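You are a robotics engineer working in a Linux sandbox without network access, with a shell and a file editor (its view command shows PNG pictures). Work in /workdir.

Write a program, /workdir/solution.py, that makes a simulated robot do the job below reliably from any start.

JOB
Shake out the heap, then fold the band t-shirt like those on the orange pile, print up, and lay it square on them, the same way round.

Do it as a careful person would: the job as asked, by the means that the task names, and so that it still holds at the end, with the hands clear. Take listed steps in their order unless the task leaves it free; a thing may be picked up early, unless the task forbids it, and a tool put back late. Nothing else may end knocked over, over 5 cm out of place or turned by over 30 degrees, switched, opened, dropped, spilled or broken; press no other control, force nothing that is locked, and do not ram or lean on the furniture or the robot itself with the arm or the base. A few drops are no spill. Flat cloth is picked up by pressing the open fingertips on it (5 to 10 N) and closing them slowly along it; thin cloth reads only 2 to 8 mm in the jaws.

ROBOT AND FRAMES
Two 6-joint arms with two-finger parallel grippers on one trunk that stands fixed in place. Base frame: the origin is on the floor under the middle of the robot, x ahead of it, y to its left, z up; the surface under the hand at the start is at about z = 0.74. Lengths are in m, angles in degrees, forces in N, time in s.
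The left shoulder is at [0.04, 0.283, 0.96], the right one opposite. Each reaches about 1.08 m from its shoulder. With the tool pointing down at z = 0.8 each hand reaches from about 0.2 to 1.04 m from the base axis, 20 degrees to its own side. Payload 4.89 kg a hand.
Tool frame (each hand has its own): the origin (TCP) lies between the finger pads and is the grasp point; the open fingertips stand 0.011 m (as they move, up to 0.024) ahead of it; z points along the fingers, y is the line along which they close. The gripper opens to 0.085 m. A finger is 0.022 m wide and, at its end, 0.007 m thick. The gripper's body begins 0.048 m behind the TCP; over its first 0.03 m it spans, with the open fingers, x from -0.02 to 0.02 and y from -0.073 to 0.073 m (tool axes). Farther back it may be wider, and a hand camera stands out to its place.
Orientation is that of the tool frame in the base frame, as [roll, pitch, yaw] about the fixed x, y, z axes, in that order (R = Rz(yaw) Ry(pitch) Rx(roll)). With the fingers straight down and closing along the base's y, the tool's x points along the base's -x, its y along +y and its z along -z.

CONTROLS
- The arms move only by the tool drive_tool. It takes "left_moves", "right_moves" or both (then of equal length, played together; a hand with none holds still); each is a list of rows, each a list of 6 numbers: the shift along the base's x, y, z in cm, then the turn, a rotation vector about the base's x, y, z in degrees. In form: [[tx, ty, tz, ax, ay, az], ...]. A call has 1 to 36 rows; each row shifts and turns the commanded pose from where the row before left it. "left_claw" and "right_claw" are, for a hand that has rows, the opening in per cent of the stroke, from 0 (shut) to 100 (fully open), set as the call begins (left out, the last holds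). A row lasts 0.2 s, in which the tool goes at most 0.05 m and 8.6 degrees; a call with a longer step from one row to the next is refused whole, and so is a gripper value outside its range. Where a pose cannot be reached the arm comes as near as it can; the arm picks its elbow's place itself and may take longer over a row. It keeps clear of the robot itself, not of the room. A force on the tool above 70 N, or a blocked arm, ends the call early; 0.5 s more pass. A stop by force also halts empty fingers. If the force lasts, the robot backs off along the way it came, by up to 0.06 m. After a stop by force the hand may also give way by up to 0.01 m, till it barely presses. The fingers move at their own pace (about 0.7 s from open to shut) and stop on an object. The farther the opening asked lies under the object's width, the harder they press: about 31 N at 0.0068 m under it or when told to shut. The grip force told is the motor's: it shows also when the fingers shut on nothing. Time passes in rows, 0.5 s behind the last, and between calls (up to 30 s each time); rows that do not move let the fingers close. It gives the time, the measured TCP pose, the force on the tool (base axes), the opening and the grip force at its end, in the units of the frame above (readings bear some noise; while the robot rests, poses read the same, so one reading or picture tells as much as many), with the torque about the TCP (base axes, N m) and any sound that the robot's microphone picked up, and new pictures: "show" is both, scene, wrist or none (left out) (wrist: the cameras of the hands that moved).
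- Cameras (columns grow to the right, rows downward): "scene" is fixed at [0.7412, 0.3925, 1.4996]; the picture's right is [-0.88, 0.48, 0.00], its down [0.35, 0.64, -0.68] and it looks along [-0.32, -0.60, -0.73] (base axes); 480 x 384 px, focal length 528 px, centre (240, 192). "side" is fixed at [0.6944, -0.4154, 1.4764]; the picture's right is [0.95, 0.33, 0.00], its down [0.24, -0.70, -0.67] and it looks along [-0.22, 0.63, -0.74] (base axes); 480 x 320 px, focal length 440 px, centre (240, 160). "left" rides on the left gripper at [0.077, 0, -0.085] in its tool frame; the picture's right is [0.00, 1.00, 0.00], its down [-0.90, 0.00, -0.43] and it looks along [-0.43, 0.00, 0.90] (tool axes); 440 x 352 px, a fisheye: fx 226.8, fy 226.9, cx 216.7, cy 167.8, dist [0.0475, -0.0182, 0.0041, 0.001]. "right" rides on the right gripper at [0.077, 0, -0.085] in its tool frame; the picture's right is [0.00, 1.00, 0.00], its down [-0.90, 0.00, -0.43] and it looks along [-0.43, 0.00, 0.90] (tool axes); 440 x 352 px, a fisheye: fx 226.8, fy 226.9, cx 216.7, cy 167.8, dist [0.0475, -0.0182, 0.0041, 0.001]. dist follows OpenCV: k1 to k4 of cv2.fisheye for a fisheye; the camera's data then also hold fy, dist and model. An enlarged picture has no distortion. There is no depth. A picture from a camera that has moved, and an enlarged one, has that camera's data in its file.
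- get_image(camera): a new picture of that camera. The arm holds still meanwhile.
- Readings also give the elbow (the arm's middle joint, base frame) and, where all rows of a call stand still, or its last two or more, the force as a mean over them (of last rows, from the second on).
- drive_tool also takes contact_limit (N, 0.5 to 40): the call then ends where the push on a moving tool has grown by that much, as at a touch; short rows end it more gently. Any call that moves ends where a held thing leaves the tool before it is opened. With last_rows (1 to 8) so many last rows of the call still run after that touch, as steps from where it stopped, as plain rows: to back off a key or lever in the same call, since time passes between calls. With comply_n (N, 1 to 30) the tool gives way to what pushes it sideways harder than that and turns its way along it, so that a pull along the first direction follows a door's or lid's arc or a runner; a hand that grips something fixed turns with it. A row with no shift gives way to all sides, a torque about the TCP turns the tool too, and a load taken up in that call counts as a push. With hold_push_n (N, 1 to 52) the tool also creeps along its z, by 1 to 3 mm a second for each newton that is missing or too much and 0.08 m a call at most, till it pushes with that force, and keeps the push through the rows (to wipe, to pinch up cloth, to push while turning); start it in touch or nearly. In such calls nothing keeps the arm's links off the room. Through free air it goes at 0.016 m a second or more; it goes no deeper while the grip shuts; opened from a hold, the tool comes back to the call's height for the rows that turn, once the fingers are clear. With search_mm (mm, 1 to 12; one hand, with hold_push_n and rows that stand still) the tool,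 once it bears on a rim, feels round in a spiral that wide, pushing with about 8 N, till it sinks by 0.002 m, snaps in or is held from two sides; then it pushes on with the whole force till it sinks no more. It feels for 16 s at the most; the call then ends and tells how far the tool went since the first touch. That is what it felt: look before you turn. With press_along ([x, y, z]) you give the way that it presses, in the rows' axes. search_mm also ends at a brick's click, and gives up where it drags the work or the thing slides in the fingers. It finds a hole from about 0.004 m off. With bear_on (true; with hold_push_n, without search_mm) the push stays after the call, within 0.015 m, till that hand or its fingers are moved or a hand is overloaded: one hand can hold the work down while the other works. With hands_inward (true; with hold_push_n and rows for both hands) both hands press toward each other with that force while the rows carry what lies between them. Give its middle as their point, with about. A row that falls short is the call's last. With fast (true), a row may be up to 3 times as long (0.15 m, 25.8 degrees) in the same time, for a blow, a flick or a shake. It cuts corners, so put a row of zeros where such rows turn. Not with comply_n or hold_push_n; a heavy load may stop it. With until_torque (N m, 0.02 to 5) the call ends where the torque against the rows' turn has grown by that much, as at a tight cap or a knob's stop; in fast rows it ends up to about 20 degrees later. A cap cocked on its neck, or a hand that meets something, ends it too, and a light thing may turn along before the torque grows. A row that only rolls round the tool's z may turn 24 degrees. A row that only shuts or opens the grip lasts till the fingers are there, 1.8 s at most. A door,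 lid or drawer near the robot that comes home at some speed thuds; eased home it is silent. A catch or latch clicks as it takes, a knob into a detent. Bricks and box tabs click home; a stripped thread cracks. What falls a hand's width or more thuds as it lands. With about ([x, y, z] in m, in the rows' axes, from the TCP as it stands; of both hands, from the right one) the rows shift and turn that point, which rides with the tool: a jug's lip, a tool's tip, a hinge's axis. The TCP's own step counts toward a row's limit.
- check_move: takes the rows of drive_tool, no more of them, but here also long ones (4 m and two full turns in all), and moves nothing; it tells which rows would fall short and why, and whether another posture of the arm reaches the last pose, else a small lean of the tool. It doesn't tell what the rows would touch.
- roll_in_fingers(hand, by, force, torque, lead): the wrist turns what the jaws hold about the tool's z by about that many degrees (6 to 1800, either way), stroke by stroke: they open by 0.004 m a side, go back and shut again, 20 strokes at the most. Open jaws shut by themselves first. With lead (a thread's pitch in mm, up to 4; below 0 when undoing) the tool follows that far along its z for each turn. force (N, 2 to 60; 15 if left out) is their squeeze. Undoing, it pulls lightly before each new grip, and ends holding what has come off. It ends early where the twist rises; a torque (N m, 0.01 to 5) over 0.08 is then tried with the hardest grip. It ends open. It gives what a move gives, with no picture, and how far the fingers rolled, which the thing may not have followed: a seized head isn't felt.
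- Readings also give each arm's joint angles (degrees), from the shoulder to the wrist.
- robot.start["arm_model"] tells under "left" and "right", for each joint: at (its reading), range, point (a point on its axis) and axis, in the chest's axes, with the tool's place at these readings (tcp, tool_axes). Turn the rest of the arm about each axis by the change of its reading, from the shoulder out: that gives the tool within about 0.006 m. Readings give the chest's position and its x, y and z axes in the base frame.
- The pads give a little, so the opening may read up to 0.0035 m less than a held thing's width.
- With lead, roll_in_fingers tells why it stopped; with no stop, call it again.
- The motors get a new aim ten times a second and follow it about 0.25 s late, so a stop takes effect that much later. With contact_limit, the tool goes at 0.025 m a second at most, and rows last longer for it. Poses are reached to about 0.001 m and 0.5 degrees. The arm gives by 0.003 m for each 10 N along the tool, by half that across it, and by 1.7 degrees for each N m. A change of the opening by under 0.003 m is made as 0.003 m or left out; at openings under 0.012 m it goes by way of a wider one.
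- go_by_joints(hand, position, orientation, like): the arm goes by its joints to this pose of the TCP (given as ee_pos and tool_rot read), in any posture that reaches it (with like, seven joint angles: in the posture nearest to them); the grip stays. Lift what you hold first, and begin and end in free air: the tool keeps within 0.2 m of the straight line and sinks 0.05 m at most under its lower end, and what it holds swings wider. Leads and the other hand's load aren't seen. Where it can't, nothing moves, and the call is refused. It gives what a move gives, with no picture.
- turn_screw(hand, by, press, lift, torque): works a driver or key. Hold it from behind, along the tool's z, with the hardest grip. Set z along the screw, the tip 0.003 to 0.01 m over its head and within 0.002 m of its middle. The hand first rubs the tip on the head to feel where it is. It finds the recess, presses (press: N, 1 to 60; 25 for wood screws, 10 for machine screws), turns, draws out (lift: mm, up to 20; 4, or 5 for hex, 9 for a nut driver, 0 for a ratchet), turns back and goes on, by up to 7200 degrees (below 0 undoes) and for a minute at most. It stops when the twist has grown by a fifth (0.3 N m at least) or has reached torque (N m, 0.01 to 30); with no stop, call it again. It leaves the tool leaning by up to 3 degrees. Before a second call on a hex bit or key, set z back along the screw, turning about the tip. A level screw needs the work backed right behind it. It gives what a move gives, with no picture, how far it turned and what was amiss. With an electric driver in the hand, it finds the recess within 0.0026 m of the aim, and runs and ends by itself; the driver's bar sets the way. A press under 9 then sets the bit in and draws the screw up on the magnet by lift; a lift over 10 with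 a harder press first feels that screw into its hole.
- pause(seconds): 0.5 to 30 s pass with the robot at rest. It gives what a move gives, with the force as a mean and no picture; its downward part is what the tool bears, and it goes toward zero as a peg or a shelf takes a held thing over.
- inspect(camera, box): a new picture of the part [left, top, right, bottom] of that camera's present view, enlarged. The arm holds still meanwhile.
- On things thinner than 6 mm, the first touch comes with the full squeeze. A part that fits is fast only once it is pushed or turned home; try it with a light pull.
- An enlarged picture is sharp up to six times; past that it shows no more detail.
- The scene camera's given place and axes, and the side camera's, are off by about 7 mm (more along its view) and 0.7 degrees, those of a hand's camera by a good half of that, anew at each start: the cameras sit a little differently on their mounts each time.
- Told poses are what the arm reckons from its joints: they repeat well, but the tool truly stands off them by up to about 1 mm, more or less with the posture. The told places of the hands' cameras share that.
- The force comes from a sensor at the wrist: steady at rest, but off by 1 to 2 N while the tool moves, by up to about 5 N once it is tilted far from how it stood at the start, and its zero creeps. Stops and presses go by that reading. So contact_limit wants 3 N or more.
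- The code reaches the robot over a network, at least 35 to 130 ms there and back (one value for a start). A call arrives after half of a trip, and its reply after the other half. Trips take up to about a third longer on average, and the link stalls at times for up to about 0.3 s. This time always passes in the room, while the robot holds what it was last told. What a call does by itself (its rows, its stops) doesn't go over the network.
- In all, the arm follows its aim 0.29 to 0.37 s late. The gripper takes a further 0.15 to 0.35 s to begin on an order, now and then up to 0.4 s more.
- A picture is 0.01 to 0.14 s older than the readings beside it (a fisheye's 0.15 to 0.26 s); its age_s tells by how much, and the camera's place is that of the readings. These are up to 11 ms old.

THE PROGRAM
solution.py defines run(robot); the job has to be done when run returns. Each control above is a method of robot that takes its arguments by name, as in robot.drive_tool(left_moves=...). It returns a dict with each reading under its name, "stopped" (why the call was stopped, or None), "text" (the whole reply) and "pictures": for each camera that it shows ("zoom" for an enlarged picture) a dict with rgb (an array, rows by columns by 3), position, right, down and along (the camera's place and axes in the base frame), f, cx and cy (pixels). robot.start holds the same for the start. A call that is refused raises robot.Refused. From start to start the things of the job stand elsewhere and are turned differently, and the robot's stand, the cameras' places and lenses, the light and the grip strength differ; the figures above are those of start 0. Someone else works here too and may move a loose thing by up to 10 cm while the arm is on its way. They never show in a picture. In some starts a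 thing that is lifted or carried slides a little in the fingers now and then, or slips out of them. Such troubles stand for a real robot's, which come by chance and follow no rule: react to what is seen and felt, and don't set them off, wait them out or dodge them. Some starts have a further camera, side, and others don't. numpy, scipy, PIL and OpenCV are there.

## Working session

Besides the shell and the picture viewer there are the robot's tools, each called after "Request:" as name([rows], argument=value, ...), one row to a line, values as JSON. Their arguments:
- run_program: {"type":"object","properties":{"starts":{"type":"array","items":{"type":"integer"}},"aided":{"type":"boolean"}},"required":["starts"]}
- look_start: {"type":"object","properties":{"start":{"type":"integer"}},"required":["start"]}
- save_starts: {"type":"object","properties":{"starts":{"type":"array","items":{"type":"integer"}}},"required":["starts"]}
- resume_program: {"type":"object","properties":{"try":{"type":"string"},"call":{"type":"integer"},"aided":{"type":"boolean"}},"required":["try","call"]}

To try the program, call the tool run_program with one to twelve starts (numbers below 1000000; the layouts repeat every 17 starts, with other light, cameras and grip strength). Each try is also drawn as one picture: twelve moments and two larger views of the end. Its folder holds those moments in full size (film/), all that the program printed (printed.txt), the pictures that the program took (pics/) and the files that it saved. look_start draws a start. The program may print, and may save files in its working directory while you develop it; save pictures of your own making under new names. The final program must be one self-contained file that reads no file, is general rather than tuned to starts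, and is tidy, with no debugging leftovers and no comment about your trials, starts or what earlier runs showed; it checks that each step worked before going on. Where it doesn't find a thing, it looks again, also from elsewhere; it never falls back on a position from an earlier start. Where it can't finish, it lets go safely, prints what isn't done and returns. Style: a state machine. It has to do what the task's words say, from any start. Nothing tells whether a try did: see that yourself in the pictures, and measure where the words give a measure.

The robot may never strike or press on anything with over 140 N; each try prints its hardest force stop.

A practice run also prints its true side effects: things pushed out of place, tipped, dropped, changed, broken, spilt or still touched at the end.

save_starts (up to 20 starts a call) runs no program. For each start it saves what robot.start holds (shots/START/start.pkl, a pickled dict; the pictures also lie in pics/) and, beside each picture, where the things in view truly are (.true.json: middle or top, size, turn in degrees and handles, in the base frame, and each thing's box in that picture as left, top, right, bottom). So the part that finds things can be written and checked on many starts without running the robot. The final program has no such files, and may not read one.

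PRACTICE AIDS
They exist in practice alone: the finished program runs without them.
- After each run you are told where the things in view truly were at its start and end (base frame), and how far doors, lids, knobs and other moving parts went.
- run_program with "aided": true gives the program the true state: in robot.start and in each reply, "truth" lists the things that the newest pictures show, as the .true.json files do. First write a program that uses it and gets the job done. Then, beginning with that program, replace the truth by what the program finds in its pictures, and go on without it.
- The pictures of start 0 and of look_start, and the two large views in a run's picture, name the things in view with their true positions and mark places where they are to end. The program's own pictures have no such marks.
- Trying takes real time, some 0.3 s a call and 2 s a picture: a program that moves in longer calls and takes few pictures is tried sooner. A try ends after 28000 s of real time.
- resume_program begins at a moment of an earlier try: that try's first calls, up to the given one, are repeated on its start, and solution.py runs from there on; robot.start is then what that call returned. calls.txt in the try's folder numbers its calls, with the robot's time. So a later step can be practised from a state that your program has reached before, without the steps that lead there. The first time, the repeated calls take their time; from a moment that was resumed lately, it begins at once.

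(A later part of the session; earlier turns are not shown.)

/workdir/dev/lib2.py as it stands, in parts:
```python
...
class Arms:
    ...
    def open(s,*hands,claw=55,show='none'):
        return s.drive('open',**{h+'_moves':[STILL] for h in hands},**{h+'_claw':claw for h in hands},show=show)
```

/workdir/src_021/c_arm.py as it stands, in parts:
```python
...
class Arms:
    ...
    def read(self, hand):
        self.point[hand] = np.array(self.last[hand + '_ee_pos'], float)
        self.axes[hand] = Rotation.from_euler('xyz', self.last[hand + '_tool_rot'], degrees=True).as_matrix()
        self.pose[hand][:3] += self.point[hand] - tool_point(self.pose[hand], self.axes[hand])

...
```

View /tmp/a.png

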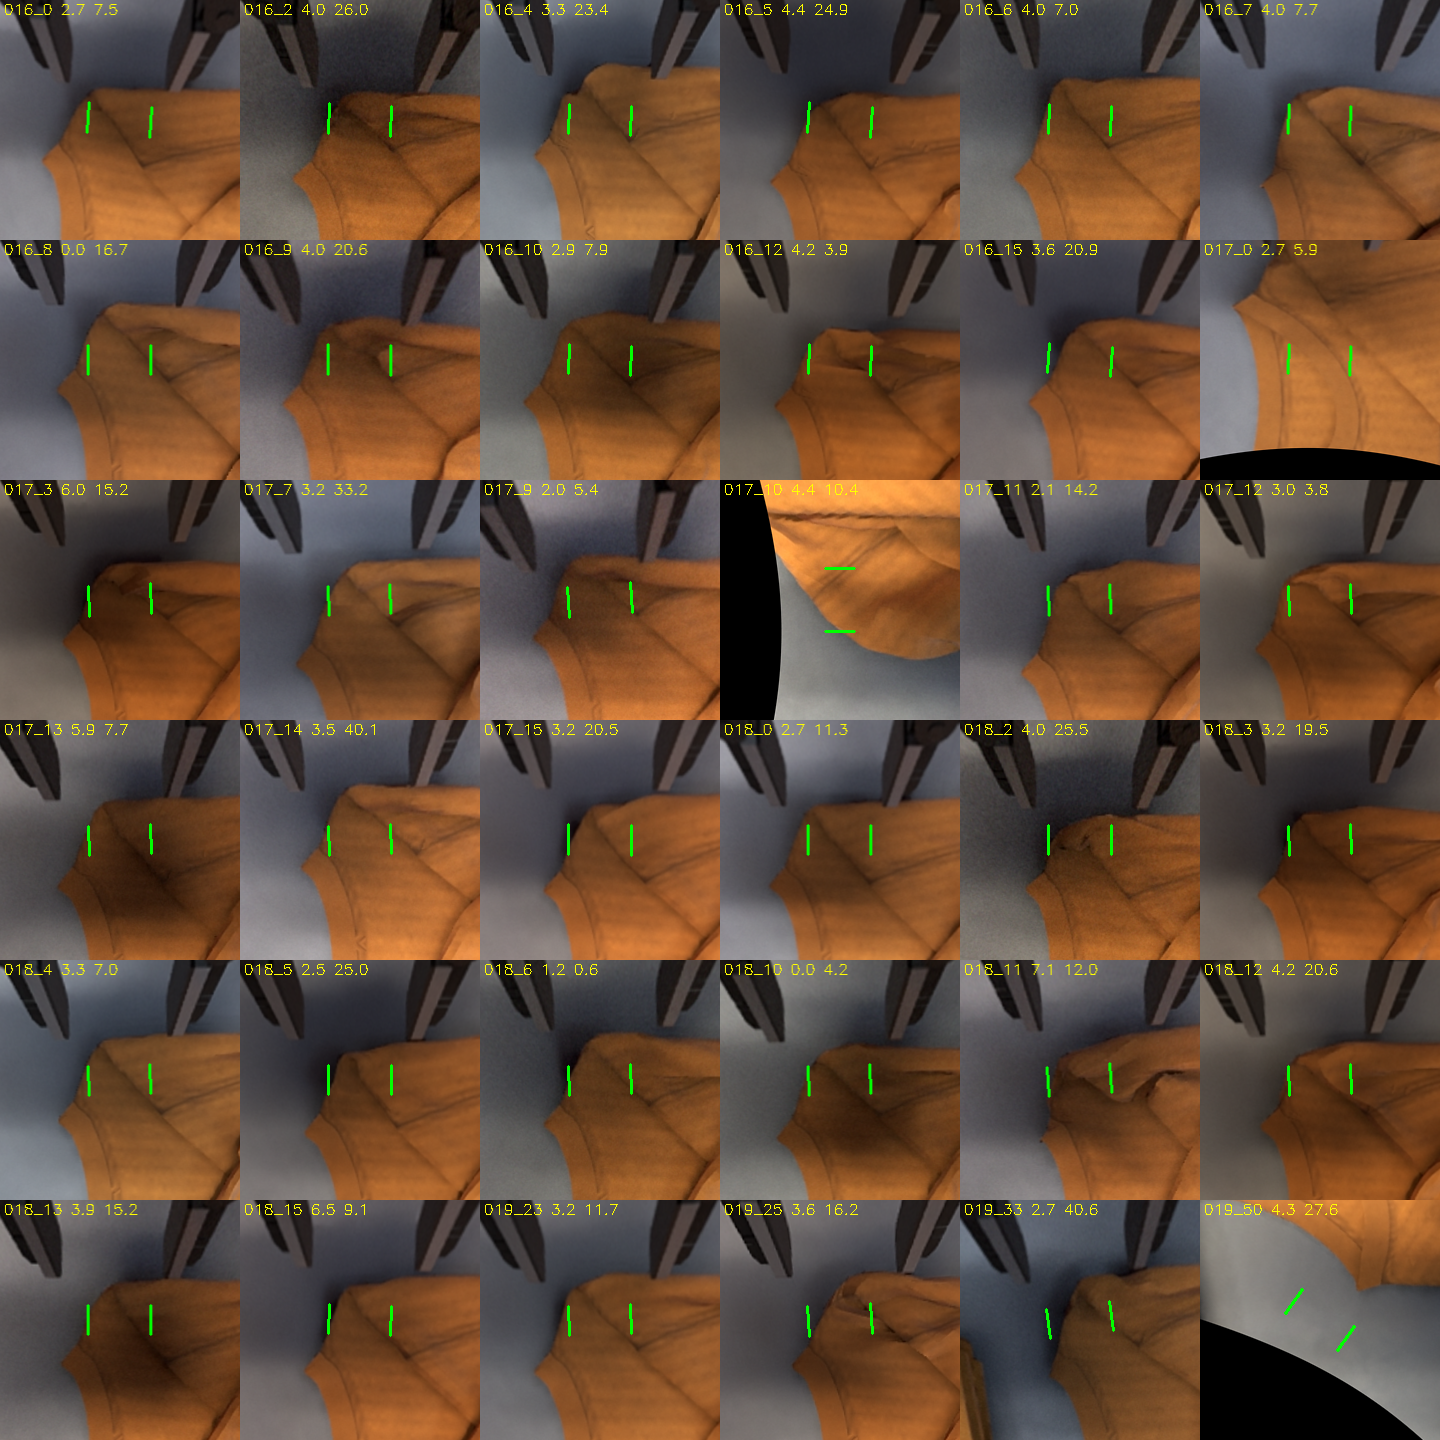

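```bash
cd /workdir; cat > dev/hang.py <<'E'
import sys,re,glob,ast,numpy as np
for run in sys.argv[1:]:
  for f in sorted(glob.glob(f'runs/{run}_start*/log.txt')):
    L=[l for l in open(f).read().split('\n') if not l.startswith('      P')]; o=''
    for i,l in enumerate(L):
        if re.match(r'\[\d+\] lift n',l) and '| r' in l and '| l' in l and L[i+1].startswith('      T'):
            p=np.array(ast.literal_eval(re.search(r'\| l (\[.*?\])',l)[1]))-[0,0,0.02]; T=ast.literal_eval(L[i+1][8:]); Q=np.array(T['own_corners']+[T['neck']])
            d=np.linalg.norm(Q-p,axis=1)
            path=np.where(Q[:,2]<0.77,p[2]-0.74+np.linalg.norm(Q[:,:2]-p[:2],axis=1)-0.09,d)
            o=' '.join(f'{n} {x:.2f}' for n,x in zip(('h0','h1','c2','c3','n'),path))
        if 'take_tail/tauten' in l and '| r' in l:
            a,b=(np.array(ast.literal_eval(re.search(r'\| %s (\[.*?\])'%h,l)[1])) for h in 'lr'); o+=f' span {np.linalg.norm(a-b):.2f}'
        if l.startswith('   * diag'): print(f[5:-8],o,l[11:]); o=''
E
python dev/hang.py 021
```

```text
021_start102 h0 0.76 h1 0.49 c2 0.03 c3 0.64 n 0.30 span 0.73  0.005 True 135.0 [-0.549  0.244]
021_start102 h0 0.37 h1 0.04 c2 0.46 c3 0.72 n 0.51 span 0.69  0.008 True -148.0 [-0.188  0.341]
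021_start102 h0 0.82 h1 0.45 c2 0.07 c3 0.70 n 0.28 span 0.76  0.0098 False -10.5 [ 0.051 -0.219]
021_start102 h0 0.33 h1 0.03 c2 0.48 c3 0.88 n 0.69 span 0.79  0.0089 True -153.0 [-0.195  0.38 ]
021_start102 h0 0.80 h1 0.45 c2 0.02 c3 0.71 n 0.33 span 0.73  0.0109 False -16.5 [ 0.056 -0.12 ]
021_start102 h0 0.33 h1 0.06 c2 0.51 c3 0.13 n 0.41 span 0.58  0.0116 False 167.5 [-0.287  0.476]
021_start102 h0 0.14 h1 0.02 c2 0.59 c3 0.42 n 0.50 span 0.61  0.0108 False -158.0 [-0.189  0.337]
021_start103 h0 0.83 h1 0.53 c2 0.04 c3 0.61 n 0.30 span 0.78  0.0052 False 115.0 [-0.576  0.284]
021_start103 h0 0.76 h1 0.53 c2 0.16 c3 0.39 n 0.06 span 0.77  0.0117 False 97.0 [-0.46   0.207]
021_start103 h0 0.39 h1 0.02 c2 0.51 c3 0.86 n 0.69 span 0.83  0.0087 True -176.0 [-0.19   0.392]
021_start103 h0 0.80 h1 0.52 c2 0.12 c3 0.64 n 0.21 span 0.79  0.0106 False -45.5 [ 0.059 -0.06 ]
021_start103 h0 0.43 h1 0.02 c2 0.42 c3 0.83 n 0.71 span 0.83  0.0084 True -177.5 [-0.193  0.389]
021_start103 h0 0.80 h1 0.53 c2 0.08 c3 0.67 n 0.26 span 0.77  0.0112 False -35.5 [ 0.057 -0.213]
021_start103 h0 0.40 h1 0.03 c2 0.41 c3 0.87 n 0.71 span 0.83  0.0084 True -176.0 [-0.185  0.387]
021_start104 h0 0.73 h1 0.49 c2 0.04 c3 0.65 n 0.30 span 0.74  0.004 True 138.5 [-0.56   0.271]
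021_start104 h0 0.47 h1 0.31 c2 0.32 c3 0.43 n 0.37 span 0.51  0.0116 False 178.0 [-0.238  0.351]
021_start104 h0 0.70 h1 0.57 c2 0.19 c3 0.44 n 0.14 span 0.72  0.0131 False 139.5 [-0.471  0.371]
021_start104 h0 0.44 h1 0.02 c2 0.51 c3 0.83 n 0.71 span 0.82  0.0093 True -155.0 [-0.21   0.384]
021_start104 h0 0.79 h1 0.45 c2 0.01 c3 0.75 n 0.35 span 0.73  0.0114 False 165.5 [-0.282  0.407]
021_start104 h0 0.74 h1 0.83 c2 0.36 c3 0.34 n 0.04 span 0.80  0.0102 False 128.0 [-0.428  0.23 ]
021_start104 h0 0.03 h1 0.41 c2 0.79 c3 0.60 n 0.72 span 0.77  0.0102 False -160.5 [-0.247  0.424]
021_start105 h0 0.78 h1 0.51 c2 0.04 c3 0.62 n 0.28 span 0.74  0.0036 True 137.0 [-0.564  0.265]
021_start105 h0 0.49 h1 0.29 c2 0.27 c3 0.46 n 0.46 span 0.54  0.0099 False 167.0 [-0.241  0.331]
021_start105 h0 0.76 h1 0.58 c2 0.15 c3 0.44 n 0.17 span 0.76  0.0118 False 1.5 [-0.006 -0.112]
021_start105 h0 0.59 h1 0.88 c2 0.69 c3 0.02 n 0.37 span 0.81  0.0046 False 147.5 [-0.544  0.317]
021_start107 h0 0.78 h1 0.52 c2 0.04 c3 0.63 n 0.29 span 0.73  0.0043 True 137.0 [-0.563  0.257]
021_start107 h0 0.67 h1 0.79 c2 0.36 c3 0.28 n 0.06 span 0.73  0.0113 False -23.5 [ 0.074 -0.071]
021_start107 h0 0.03 h1 0.36 c2 0.80 c3 0.59 n 0.75 span 0.76  0.0125 False 145.5 [-0.475  0.552]
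021_start107 h0 0.70 h1 0.65 c2 0.31 c3 0.36 n 0.05 span 0.75  0.0111 True -22.5 [ 0.048 -0.046]
021_start107 h0 0.20 h1 0.23 c2 0.64 c3 0.54 n 0.62 span 0.68  0.0116 False 179.0 [-0.249  0.392]
021_start107 h0 0.22 h1 0.22 c2 0.66 c3 0.69 n 0.77 span 0.72  0.0128 True -175.0 [-0.277  0.519]
021_start107 h0 0.23 h1 0.22 c2 0.54 c3 0.65 n 0.50 span 0.69  0.0115 False 5.5 [-0.058 -0.076]
021_start108 h0 0.80 h1 0.51 c2 0.03 c3 0.60 n 0.28 span 0.78  0.0041 True 136.5 [-0.575  0.28 ]
021_start108 h0 0.51 h1 0.27 c2 0.30 c3 0.44 n 0.39 span 0.55  0.0092 False 177.0 [-0.251  0.413]
021_start108 h0 0.76 h1 0.57 c2 0.12 c3 0.63 n 0.22 span 0.75  0.0103 False 122.5 [-0.551  0.277]
021_start108 h0 0.66 h1 0.86 c2 0.77 c3 0.02 n 0.38 span 0.81  0.0076 False 149.0 [-0.554  0.323]
021_start109 h0 0.77 h1 0.51 c2 0.03 c3 0.69 n 0.36 span 0.75  0.0038 True 147.0 [-0.553  0.298]
021_start109 h0 0.38 h1 0.36 c2 0.42 c3 0.22 n 0.28 span 0.45  0.0111 False 9.0 [-0.032 -0.108]
021_start109 h0 0.38 h1 0.03 c2 0.51 c3 0.83 n 0.71 span 0.78  0.0084 True -163.5 [-0.209  0.395]
021_start109 h0 0.80 h1 0.55 c2 0.03 c3 0.72 n 0.35 span 0.82  0.0036 False 137.5 [-0.566  0.298]
021_start113 h0 0.77 h1 0.47 c2 0.04 c3 0.61 n 0.29 span 0.74  0.0037 True 138.0 [-0.564  0.267]
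021_start113 h0 0.37 h1 0.02 c2 0.44 c3 0.65 n 0.65 span 0.65  0.0133 False -22.5 [ 0.091 -0.076]
021_start113 h0 0.03 h1 0.40 c2 0.88 c3 0.52 n 0.79 span 0.81  0.0115 False -172.0 [-0.205  0.405]
021_start113 h0 0.47 h1 0.84 c2 0.76 c3 0.02 n 0.35 span 0.79  0.0033 False 142.0 [-0.556  0.262]
021_start114 h0 0.77 h1 0.49 c2 0.03 c3 0.66 n 0.32 span 0.76  0.0029 True 142.0 [-0.556  0.283]
021_start114 h0 0.64 h1 0.59 c2 0.20 c3 0.43 n 0.07 span 0.64  0.0111 False -23.5 [ 0.08  -0.065]
021_start114 h0 0.56 h1 0.87 c2 0.72 c3 0.02 n 0.39 span 0.82  0.0075 False 151.5 [-0.553  0.357]
021_start115 h0 0.74 h1 0.47 c2 0.03 c3 0.61 n 0.29 span 0.72  0.0042 True 136.5 [-0.543  0.256]
021_start116 h0 0.74 h1 0.49 c2 0.03 c3 0.63 n 0.29 span 0.75  0.0039 True 138.0 [-0.567  0.26 ]
021_start116 h0 0.63 h1 0.41 c2 0.15 c3 0.45 n 0.08 span 0.62  0.0114 False -14.0 [ 0.04  -0.197]
021_start116 h0 0.37 h1 0.06 c2 0.47 c3 0.64 n 0.70 span 0.78  0.0103 False -165.5 [-0.215  0.363]
021_start116 h0 0.81 h1 0.63 c2 0.03 c3 0.77 n 0.34 span 0.82  0.0122 False -16.0 [-0.006  0.013]
021_start116 h0 0.39 h1 0.01 c2 0.58 c3 0.03 n 0.44 span 0.60  0.0109 False 65.0 [-0.452 -0.17 ]
021_start116 h0 0.10 h1 0.35 c2 0.77 c3 0.37 n 0.65 span 0.76  0.0097 False -172.0 [-0.255  0.463]
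021_start116 h0 0.48 h1 0.82 c2 0.77 c3 0.03 n 0.34 span 0.79  0.0097 False 163.5 [-0.303  0.42 ]
021_start118 h0 0.76 h1 0.41 c2 0.03 c3 0.60 n 0.28 span 0.74  0.0062 True 143.5 [-0.561  0.27 ]
021_start118 h0 0.50 h1 0.26 c2 0.25 c3 0.51 n 0.32 span 0.56  0.0137 False -4.0 [-0.026 -0.148]
021_start118 h0 0.03 h1 0.39 c2 0.88 c3 0.63 n 0.78 span 0.84  0.0126 False -18.0 [ 0.09  -0.088]
021_start118 h0 0.42 h1 0.81 c2 0.78 c3 0.03 n 0.35 span 0.76  0.0111 False -12.0 [-0.003 -0.025]
021_start118 h0 0.04 h1 0.37 c2 0.87 c3 0.52 n 0.70 span 0.81  0.0095 False -156.0 [-0.219  0.411]
021_start118 h0 0.40 h1 0.81 c2 0.73 c3 0.04 n 0.33 span 0.78  0.0046 False 139.5 [-0.536  0.269]
021_start118 h0 0.58 h1 0.87 c2 0.69 c3 0.04 n 0.36 span 0.79  0.0044 False 152.0 [-0.536  0.319]
```

```bash
cd /workdir; ls; ls src dev; wc -l src/*; cat src/a_geo.py
```

```text
dev
pics
runs
shots
solution.py
src
src_006
src_010
src_013
src_016
src_017
src_018
src_019
src_020
src_021
start0
dev:
build.sh
c1.py
clr.py
d1.py
dg.py
dry.py
e1.py
e2.py
e3.py
e4.py
f1.py
f2.py
g1.py
g2.py
g3.py
g4.py
g5.py
geo.py
hang.py
hook.py
k1.py
k2.py
k3.py
l1.py
len.py
lib0.py
lib1.py
lib2.py
log.txt
m.py
m0.png
m1.png
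m2.png
m4.py
mock.py
mock2.py
mont.py
ms.sh
o.py
o2.py
p1.py
p2.py
p3.py
p4.py
pin.py
pin2.py
pp.py
r1.py
sel.py
t1.py
tab.py
tail.py
tidy.py
top.png
tr.py
v.png
var.py
z.py
z2.py
z3.py
z4.py

src:
a_geo.py
b_see.py
c_arm.py
d_job.py
   88 src/a_geo.py
  191 src/b_see.py
  265 src/c_arm.py
  671 src/d_job.py
 1215 total
"""Shake out the t-shirt, fold it like those on the pile and lay it on them."""
import contextlib
import math

import cv2
import numpy as np
from scipy.spatial.transform import Rotation

HANDS = ('left', 'right')
TABLE_Z = 0.74
PILE_Z = 0.779


class Trouble(Exception):
    """A step did not work."""


class Moved(Trouble):
    """The cloth no longer lies where it was seen."""


# ---------------------------------------------------------------- plane geometry

def unit(v):
    v = np.asarray(v, float)
    return v / (np.linalg.norm(v) + 1e-12)


def heading(v):
    return math.degrees(math.atan2(v[1], v[0]))


def toward(angle):
    return np.array([math.cos(math.radians(angle)), math.sin(math.radians(angle))])


def wrap(angle):
    return (angle + 180) % 360 - 180


def left_of(v):
    return np.array([-v[1], v[0]])


def extreme(points, direction):
    return points[np.argmax(points @ np.asarray(direction, float))]


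class Frame:
    """Axes in the table's plane: the first along `angle`, the second to its left."""

    def __init__(self, origin, angle):
        self.place(origin, angle)

    def place(self, origin, angle):
        self.origin = np.asarray(origin, float)
        self.angle = angle
        self.ahead = toward(angle)
        self.left = left_of(self.ahead)

    def at(self, ahead, left):
        return self.origin + ahead * self.ahead + left * self.left

    def world(self, points):
        return self.origin + np.asarray(points) @ np.array([self.ahead, self.left])

    def local(self, points):
        return (np.asarray(points) - self.origin) @ np.array([self.ahead, self.left]).T

    def pose(self, ahead, left, z, yaw=0., tilt=0.):
        return np.r_[self.at(ahead, left), z, self.angle + yaw, tilt]


class Box(Frame):
    """The smallest rectangle round some points, with its first axis nearest to `direction`."""

    def __init__(self, points, direction):
        centre, _, angle = cv2.minAreaRect(np.float32(points * 1000))
        angle = max((angle + 90 * k for k in range(4)), key=lambda a: toward(a) @ direction)
        super().__init__(np.array(centre) / 1000, wrap(angle))
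        self.length, self.width = np.ptp(self.local(points), axis=0)
        self.fill = cv2.contourArea(np.float32(points)) / (self.length * self.width)

    def corners(self, margin=0.):
        half = np.array([self.length, self.width]) / 2 + margin
        return self.world(half * [[1, 1], [1, -1], [-1, -1], [-1, 1]])
```

```bash
cd /workdir; cat src/b_see.py
```

```text
# ---------------------------------------------------------------- seeing

CELL = 0.003

# Half of the flat shirt's outline, from the middle of the neck: (toward the collar, sideways).
NECK = [(-0.020, 0.), (-0.016, 0.045), (0., 0.080)]
SHOULDER, CUFF_TOP, CUFF_LOW = (-0.060, 0.214), (-0.163, 0.384), (-0.280, 0.310)
ARMPIT, HEM = (-0.273, 0.260), (-0.685, 0.250)
SLEEVE = [NECK[2], SHOULDER, CUFF_TOP, CUFF_LOW, ARMPIT]
COLLAR = [(a, -b) for a, b in NECK[:0:-1]] + NECK[:2]
UPPER_SIDE = COLLAR + SLEEVE
WHOLE_SIDE = UPPER_SIDE + [(-0.36, 0.250), HEM, (HEM[0], 0.)]


def project(pic, points):
    """Pixel columns and rows of base-frame points, and whether the picture shows them."""
    d = points - np.asarray(pic['position'])
    x, y, z = (d @ np.asarray(pic[axis]) for axis in ('right', 'down', 'along'))
    r = np.hypot(x, y) + 1e-9
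    t = np.arctan2(r, z)
    if pic.get('model') == 'fisheye':
        k = pic['dist']
        scale = t * (1 + t * t * np.polyval(k[::-1], t * t)) / r
    else:
        scale = 1 / np.maximum(z, 1e-3)
    col = pic['cx'] + pic['f'] * scale * x
    row = pic['cy'] + pic.get('fy', pic['f']) * scale * y
    rows, cols = np.shape(pic['rgb'])[:2]
    return col, row, (t < 1.05) & (col > 0) & (row > 0) & (col < cols - 1) & (row < rows - 1)


class View:
    """A picture redrawn from straight above, on the plane at height z."""

    def __init__(self, pic, centre, half=0.55, z=TABLE_Z + 0.005):
        self.corner = np.asarray(centre[:2], float) - half
        steps = np.arange(0, 2 * half, CELL)
        x, y = np.meshgrid(self.corner[0] + steps, self.corner[1] + steps)
        self.grid = np.dstack([x, y])
        col, row, shown = project(pic, np.dstack([x, y, np.full_like(x, z)]))
        rgb = cv2.remap(np.float32(pic['rgb']), np.float32(col), np.float32(row), cv2.INTER_LINEAR)
        logs = np.log(cv2.GaussianBlur(rgb, (0, 0), 0.8) + 6)
        self.red = logs[..., 0] - logs[..., 2]
        self.green = logs[..., 1] - logs[..., 2]
        self.light = logs.mean(axis=2)
        self.shown = shown
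        self.clear = shown & (row < 1.13 * pic['cy'])  # a hand's fingers hide the rows below
        orange = np.uint8(shown & (self.red > 0.62) & (self.green > 0.25))
        self.orange = cv2.morphologyEx(orange, cv2.MORPH_OPEN, np.ones((3, 3)))

    def cells(self, points):
        return np.int32(np.round((np.asarray(points) - self.corner) / CELL))

    def sample(self, image, points):
        cell = np.clip(self.cells(points), 0, len(image) - 1)
        return image[cell[..., 1], cell[..., 0]]

    def filled(self, outline):
        return cv2.fillPoly(np.zeros_like(self.orange), [self.cells(outline)], 1)

    def outlines(self, without=None):
        """Outlines of the orange things, the largest first, leaving out a polygon."""
        mask = self.orange if without is None else self.orange & (1 - self.filled(without))
        found = cv2.findContours(mask, cv2.RETR_EXTERNAL, cv2.CHAIN_APPROX_NONE)[0]
        found = sorted(found, key=cv2.contourArea, reverse=True)
        return [c[:, 0] * CELL + self.corner for c in found if cv2.contourArea(c) * CELL ** 2 > 0.012]

    def label(self, outline):
        """The points of the print's white label within an outline."""
        inside = cv2.erode(self.filled(outline), np.ones((5, 5))) > 0
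        cloth = inside & (self.orange > 0)
        if not cloth.any():
            return np.zeros((0, 2))
        white = inside & (self.red < 0.45) & (self.light > np.median(self.light[cloth]) + 0.15)
        return self.grid[cv2.morphologyEx(np.uint8(white), cv2.MORPH_OPEN, np.ones((3, 3))) > 0]

    def depth(self, outline):
        """Each cell's distance from an outline, positive inside."""
        mask = self.filled(outline)
        inner, outer = (cv2.distanceTransform(m, cv2.DIST_L2, 5) for m in (mask, 1 - mask))
        return (inner - outer) * CELL


def centroid(outline):
    m = cv2.moments(np.float32(outline * 1000))
    return np.array([m['m10'], m['m01']]) / m['m00'] / 1000


def edge(points, axis, place, sign, spread=0.006):
    """How far an outline reaches across `axis`, to the side `sign`, at a place along it."""
    near = points[abs(points[:, axis] - place) < spread, 1 - axis]
    if not len(near):
        raise Trouble('the shirt is not shaped as expected')
    return sign * np.max(sign * near)


def edge_line(points, places, sign):
    """A straight line through one long side of an outline."""
    return np.poly1d(np.polyfit(places, [edge(points, 0, place, sign) for place in places], 1))


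def straightened(outline, direction):
    """The rectangle round a folded shirt, set on the line midway between its long sides."""
    box = Box(outline, direction)
    shape = box.local(outline)
    places = np.linspace(0.05 - box.length / 2, box.length / 2 - 0.075, 14)
    middle = (edge_line(shape, places, 1) + edge_line(shape, places, -1)) / 2
    box.place(box.at(0, middle(0)), box.angle + math.degrees(middle[1]))
    return box


def changed(before, now, point):
    """The share of the area round a point in which two views disagree about the cloth."""
    near = now.clear & (np.linalg.norm(now.grid - point, axis=2) < 0.06)
    slack = np.ones((9, 9))
    was_cloth = before.sample(cv2.erode(before.orange, slack), now.grid) > 0
    was_bare = before.sample(cv2.dilate(before.orange, slack), now.grid) == 0
    wrong = np.where(now.orange > 0, was_bare, was_cloth)
    return wrong[near].mean() if near.any() else 0.


def fit_shape(view, outline, shape):
    """Lay a part of the flat shirt's edge on an outline. Gives the neck's frame and the misfit."""
    corners = np.array(shape)
    probes, wanted = [], []
    for a, b in zip(corners, corners[1:]):
        inward = left_of(unit(b - a))
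        for point in np.linspace(a, b, max(2, int(np.linalg.norm(b - a) / 0.025) + 1), endpoint=False):
            probes += [point + 0.008 * inward, point - 0.008 * inward]
            wanted += [0.008, -0.008]
    probes = np.array(probes)
    middle = probes.mean(axis=0)
    depth = view.depth(outline)
    centre, angle = centroid(outline), 0.
    for reach, step, swing, turn in ((0.3, 0.02, 180, 8), (0.024, 0.006, 8, 2), (0.006, 0.002, 2, 0.5)):
        shifts = np.arange(-reach, reach + 1e-6, step)
        places = centre + np.dstack(np.meshgrid(shifts, shifts)).reshape(-1, 1, 2)
        tries = []
        for a in angle + np.arange(-swing, swing + 1e-6, turn):
            found = view.sample(depth, places + Frame((0, 0), a).world(probes - middle))
            cost = np.minimum(abs(found - wanted), 0.03).mean(axis=1)
            tries.append((cost.min(), a, cost.argmin()))
        misfit, angle, best = min(tries)
        centre = places[best, 0]
    return Frame(centre - Frame((0, 0), angle).world(middle), wrap(angle)), misfit


def find_pile(view, near, without=None):
    """The rectangle of the folded shirts nearest to a place, pointing to their collar."""
    boxes = []
    for outline in view.outlines(without):
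        label = view.label(outline)
        if len(label) * CELL ** 2 > 0.002:
            boxes.append(Box(outline, centroid(outline) - label.mean(axis=0)))
    boxes = [box for box in boxes if 0.3 < box.length < 0.42 and 0.23 < box.width < 0.33 and box.fill > 0.8]
    return min(boxes, key=lambda box: np.linalg.norm(box.origin - near), default=None)


def find_table(view, heap, pile):
    """The frame of the work place: on the table's front edge, pointing to the back."""
    cloth = view.filled(heap) | view.orange
    grown = cv2.dilate(cloth, np.ones((9, 9))) > 0
    ring = (cv2.dilate(view.filled(heap), np.ones((31, 31))) > 0) & ~grown & view.shown
    red, green, light = (channel - np.median(channel[ring]) for channel in (view.red, view.green, view.light))
    top = view.shown & (cv2.GaussianBlur(red, (0, 0), 1.5) < 0.09) & (abs(green) < 0.2) & (light > -0.55)
    top = cv2.morphologyEx(np.uint8(top | grown), cv2.MORPH_CLOSE, np.ones((3, 3)))
    top = cv2.morphologyEx(top, cv2.MORPH_OPEN, np.ones((15, 15)))
    parts = cv2.connectedComponents(top)[1]
    middle = centroid(heap)
    top = np.uint8(parts == view.sample(parts, middle))
    rim = (top > cv2.erode(top, np.ones((3, 3)))) & (cv2.erode(np.uint8(view.shown), np.ones((7, 7))) > 0)
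    rim = view.grid[rim]

    def straightness(angle):
        local = Frame(middle, angle).local(rim)
        return sum((np.histogram(c, np.arange(-1, 1, 0.008))[0] ** 2).sum() for c in local.T)

    angle = max(np.arange(0, 90, 0.5), key=straightness)
    axes = max((Frame(middle, angle + 90 * k) for k in range(4)), key=lambda f: f.left @ (pile.origin - middle))

    def room(starts, direction):
        steps = np.arange(0, 0.6, CELL)[:, None]
        return np.median([np.argmin(view.sample(top, s + steps * direction)) for s in starts]) * CELL

    end = -room([axes.at(a, 0) for a in np.linspace(-0.12, 0.06, 7)], -axes.left)
    front = -room([axes.at(0, end + b) for b in np.linspace(0.05, 0.25, 7)], -axes.ahead)
    if end > -0.1 or front > -0.1:
        return None
    return Frame(axes.at(front, end + 0.4), wrap(axes.angle))
```

```bash
cd /workdir; cat src/c_arm.py
```

```text
# ---------------------------------------------------------------- arms
# A pose is [x, y, z, yaw, tilt] of the shut fingertips. At yaw 0 the fingers close along the base's y;
# tilt tips them forward. Near the ends of its reach a hand also leans away from or toward its arm's base.

UP = np.array([0., 0., 1.])
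RAISE = np.array([0., 0., 1., 0., 0.])
STILL = [0.] * 6
TIP = 0.0232
SIDE = {'left': 1, 'right': -1}
BASE = {hand: np.array([0.06, 0.42 * side, 0.96]) for hand, side in SIDE.items()}
LONGEST, NEAREST = 0.798, 0.31
PINCH_CLAW = 55
SQUEEZE = 15


def turning(axis, degrees):
    return cv2.Rodrigues(np.asarray(axis, float) * math.radians(degrees))[0]


def tool_axes(hand, pose, lean=0.):
    out = unit(pose[:2] - BASE[hand][:2])
    return (turning([out[1], -out[0], 0], lean) @ turning(UP, pose[3]) @ turning([0, -1, 0], pose[4])
            @ np.diag([-1., 1., -1.]))


def tool_point(pose, axes):
    return pose[:3] - TIP * axes[:, 2] + UP * (0.011 * abs(axes[2, 0]) + 0.025 * abs(axes[2, 1]))


def joints(hand, pose, axes):
    """The end of the forearm and the wrist, from the arm's base, and the axis of shoulder and elbow."""
    wrist = tool_point(pose, axes) - 0.242 * axes[:, 2] - BASE[hand]
    plane = heading(wrist) + SIDE[hand] * math.degrees(math.asin(min(1., 0.134 / math.hypot(*wrist[:2]))))
    normal = SIDE[hand] * np.r_[toward(plane - 90), 0]
    return wrist - 0.134 * normal - 0.1 * SIDE[hand] * unit(np.cross(normal, axes[:, 2])), wrist, normal


def extension(hand, pose, lean=0.):
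    """How far the arm has to stretch, and how far its wrist is from the axis of its base."""
    forearm_end, wrist, _ = joints(hand, pose, tool_axes(hand, pose, lean))
    return np.linalg.norm(forearm_end), math.hypot(*wrist[:2])


def arm_body(hand, pose):
    """Balls (x, y, z, radius) that cover an arm."""
    axes = tool_axes(hand, pose, lean_for(hand, pose))
    tool = tool_point(pose, axes) - BASE[hand]
    forearm_end, wrist, normal = joints(hand, pose, axes)
    along, stretch = unit(forearm_end), min(np.linalg.norm(forearm_end), 0.816)
    foot = (0.425 ** 2 - 0.392 ** 2 + stretch ** 2) / (2 * stretch)
    elbow = foot * along + math.sqrt(0.425 ** 2 - foot ** 2) * unit(UP - along[2] * along)
    links = [(0.138 * normal, elbow + 0.138 * normal, 0.06), (elbow, forearm_end, 0.055),
             (forearm_end - 0.04 * normal, forearm_end + 0.134 * normal, 0.045),
             (1.5 * (forearm_end + 0.134 * normal) - 0.5 * wrist, wrist, 0.045),
             (wrist - 0.05 * axes[:, 2], tool - 0.08 * axes[:, 2], 0.048),
             (tool + axes @ [0.09, 0, -0.11], tool + axes @ [-0.04, 0, -0.13], 0.03),
             (tool - 0.06 * axes[:, 2], tool, 0.025), (-0.16 * UP, 0 * UP, 0.075)]
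    return np.vstack([np.linspace(np.r_[a + BASE[hand], r], np.r_[b + BASE[hand], r], 9) for a, b, r in links])


def clearance(poses):
    """The room between the two arms."""
    left, right = (arm_body(hand, poses[hand]) for hand in HANDS)
    return np.min(np.linalg.norm(left[:, None, :3] - right[:, :3], axis=2) - left[:, None, 3] - right[:, 3])


def distance(hand, point):
    return np.linalg.norm(point[..., :2] - BASE[hand][:2], axis=-1)


def lean_for(hand, pose):
    """The least lean with which a pose lies within the arm's reach."""
    stretch, radius = extension(hand, pose)
    if radius < NEAREST:
        return next((a for a in range(-2, -50, -2) if extension(hand, pose, a)[1] >= NEAREST), -50)
    best = (stretch, 0)
    for lean in range(3, 112, 3):
        if best[0] < LONGEST:
            break
        best = min(best, (extension(hand, pose, lean)[0], lean))
    return best[1]


def pinch_pose(hand, point, yaw, tilt=0., z=TABLE_Z):
    """A pose within reach, near the asked one, in which both fingertips meet the table together."""
    off = wrap(yaw - heading(point - BASE[hand][:2]))
    forward = 1 if abs(off) < 90 else -1
    spare = abs(off) if forward > 0 else 180 - abs(off)
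    choices = []
    for swing in range(0, 91, 10):
        for extra in range(-35, 36, 5):
            pose = np.r_[point, z, yaw - np.sign(off) * forward * min(swing, spare), tilt + extra]
            stretch, radius = extension(hand, pose)
            if stretch < LONGEST and radius >= NEAREST and abs(pose[4]) <= 36:
                choices.append((swing + abs(extra), pose))
        if choices and min(cost for cost, _ in choices) <= swing + 10:
            break
    if not choices:
        raise Trouble('the cloth is out of reach')
    return min(choices, key=lambda choice: choice[0])[1]


def look_pose(hand, point, z, yaw):
    """A pose at height z whose camera has the point in the middle of its clear view."""
    pose = np.r_[point, z, yaw, 0.]
    for _ in range(8):
        axes = tool_axes(hand, pose, lean_for(hand, pose))
        camera = tool_point(pose, axes) + axes @ [0.077, 0, -0.085]
        ray = axes @ [-0.165, 0, 0.986]
        seen = camera + ray * (TABLE_Z - camera[2]) / min(ray[2], -0.5)
        pose[:2] += 0.4 * (point - seen[:2])
    return pose


class Arms:
    """Moves the hands along paths of poses and keeps track of what they hold."""

    def __init__(self, robot):
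        self.robot = robot
        self.last = robot.start
        self.holding = set()
        self.point, self.axes, self.pose, self.lean = {}, {}, {}, {}
        for hand in HANDS:
            self.pose[hand] = np.zeros(5)
            self.read(hand)
            self.pose[hand][3] = heading(self.axes[hand][:, 1]) - 90
            self.lean[hand] = 0

    def read(self, hand):
        self.point[hand] = np.array(self.last[hand + '_ee_pos'], float)
        self.axes[hand] = Rotation.from_euler('xyz', self.last[hand + '_tool_rot'], degrees=True).as_matrix()
        self.pose[hand][:3] += self.point[hand] - tool_point(self.pose[hand], self.axes[hand])

    def rows(self, paths, speed):
        """Rows that lead the hands through their poses together. A pose may leave out its last numbers."""
        scale = 3 if speed > 0.245 else 1
        rows = {hand: [] for hand in paths}
        for index in range(max(map(len, paths.values()))):
            goals, leans, count = {}, {}, 1
            for hand, path in paths.items():
                goal = self.pose[hand].copy()
                if index < len(path):
                    goal[:len(path[index])] = path[index]
                goals[hand], leans[hand] = goal, lean_for(hand, goal)
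                change = np.r_[goal - self.pose[hand], leans[hand] - self.lean[hand]]
                count = max(count, math.ceil(np.linalg.norm(change[:3]) / (0.2 * speed) - 1e-6),
                            math.ceil(np.linalg.norm(change[3:]) / (8.2 * scale)))
            for share in np.arange(1, count + 1) / count:
                steps = {}
                for hand in paths:
                    pose = self.pose[hand] + share * (goals[hand] - self.pose[hand])
                    lean = self.lean[hand] + share * (leans[hand] - self.lean[hand])
                    needed = lean_for(hand, pose)
                    if needed:
                        lean = max(lean, needed) if needed > 0 else min(lean, needed)
                    axes = tool_axes(hand, pose, lean)
                    point = tool_point(pose, axes)
                    turn = Rotation.from_matrix(axes @ self.axes[hand].T).as_rotvec(degrees=True)
                    steps[hand] = np.r_[100 * (point - self.point[hand]), turn]
                    self.point[hand], self.axes[hand] = point, axes
                size = max(max(np.linalg.norm(s[:3]) / 4.99, np.linalg.norm(s[3:]) / 8.55) for s in steps.values())
                parts = max(1, math.ceil(size / scale))
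                for hand in paths:
                    rows[hand] += [np.round(steps[hand] / parts, 4).tolist()] * parts
            self.pose.update(goals)
            self.lean.update(leans)
        return rows

    def drive(self, rows, claw=None, **options):
        if claw is not None:
            options.update({hand + '_claw': claw for hand in rows if hand not in self.holding})
        try:
            self.last = self.robot.drive_tool(**{hand + '_moves': rows[hand] for hand in rows}, **options)
        except self.robot.Refused as refusal:
            raise Trouble('the controller refused a move') from refusal
        return self.last

    def take_stock(self):
        """Read anew where the hands are and which of them still hold the cloth."""
        self.claws(HANDS, None)
        for hand in HANDS:
            self.read(hand)
        self.holding = set(filter(self.gripped, self.holding))

    def move(self, speed=0.24, rest=0, claw=None, look=False, press=False, contact_limit=None, **paths):
        """Go along the paths; `claw` is for the empty hands. Gives the moved hands' pictures if asked."""
        rows = {hand: moves + [STILL] * rest for hand, moves in self.rows(paths, speed).items()}
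        goals = {hand: [self.pose[hand].copy()] for hand in paths}
        options = {'contact_limit': contact_limit} if contact_limit else {'fast': speed > 0.245}
        count = max(map(len, rows.values()))
        for first in range(0, count, 36):
            show = 'wrist' if look and first + 36 >= count else 'none'
            reply = self.drive({hand: rows[hand][first:first + 36] for hand in rows}, claw, show=show, **options)
            if reply['stopped']:
                break
        miss = max(np.linalg.norm(self.point[hand] - reply[hand + '_ee_pos']) for hand in paths)
        if reply['stopped'] or miss > (0.02 if press else 0.003):
            for hand in paths:
                self.read(hand)
        self.check_hold()
        if contact_limit or not (reply['stopped'] or miss > 0.02):
            return reply.get('pictures')
        if speed > 0.245 and not self.holding & set(paths):
            return self.move(0.2, 1, claw, look, **goals)
        raise Trouble('a move ended early')

    def squeeze_and_carry(self, middle, shift, turn):
        """Press both hands on what lies between them, and shift it and turn it about its middle."""
        count = math.ceil(max(np.linalg.norm(shift) / 0.02, abs(turn) / 5, 1))
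        rows = [STILL] * 6 + [np.r_[100 * shift / count, 0, 0, 0, turn / count].tolist()] * count + [STILL]
        self.drive({hand: rows for hand in HANDS}, hold_push_n=SQUEEZE, hands_inward=True,
                   about=np.r_[middle - self.point['right'][:2], 0].tolist())
        for hand in HANDS:
            self.pose[hand][3] += turn
            self.read(hand)

    def gripped(self, hand):
        return self.last[hand + '_opening'] >= 0.0006

    def check_hold(self):
        lost = {hand for hand in self.holding if not self.gripped(hand)}
        self.holding -= lost
        if lost:
            raise Trouble('the cloth is not in the fingers')

    def claws(self, hands, claw):
        self.drive({hand: [STILL] for hand in hands}, claw)

    def release(self, *hands, claw=PINCH_CLAW):
        self.holding -= set(hands)
        self.claws(hands, claw)

    def pinch(self, poses, view, middle):
        """Pinch up the cloth at the poses, provided that it still lies as in the view.

        A weak grip is renewed, and a hand that comes up empty tries again a little nearer to the cloth's middle.
        """
        pictures = self.move(0.55, claw=PINCH_CLAW, look=True,
                             **{hand: [pose + 0.07 * RAISE] for hand, pose in poses.items()})
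        if min(changed(view, View(pictures[hand], pose, 0.07), pose[:2]) for hand, pose in poses.items()) > 0.25:
            raise Moved('the cloth was moved')
        for hand in poses:
            self.read(hand)
        empty = dict(poses)
        for _ in range(3):
            self.move(press=True, **{hand: [pose + h * RAISE for h in (0.02, 0.005, 0)] for hand, pose in empty.items()})
            self.claws(empty, 0)
            weak = [hand for hand in empty if self.gripped(hand) and self.last[hand + '_finger_force']
                    < max(8, 0.02 / self.last[hand + '_opening'])]
            if weak:
                self.move(press=True, **{hand: [empty[hand] + 0.003 * RAISE] for hand in weak})
                self.claws(weak, 17)
                self.claws(weak, 0)
            self.holding |= {hand for hand in empty if self.gripped(hand)}
            empty = {hand: pose for hand, pose in empty.items() if hand not in self.holding}
            if not empty:
                return
            self.move(rest=2, claw=PINCH_CLAW, **{hand: [pose + 0.03 * RAISE] for hand, pose in empty.items()})
            empty = {hand: pose + np.r_[0.008 * unit(middle - pose[:2]), -0.001, 0, 0] for hand, pose in empty.items()}
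        raise Trouble('the cloth could not be pinched up')

    def span(self):
        return np.linalg.norm(self.pose['left'][:3] - self.pose['right'][:3])
```

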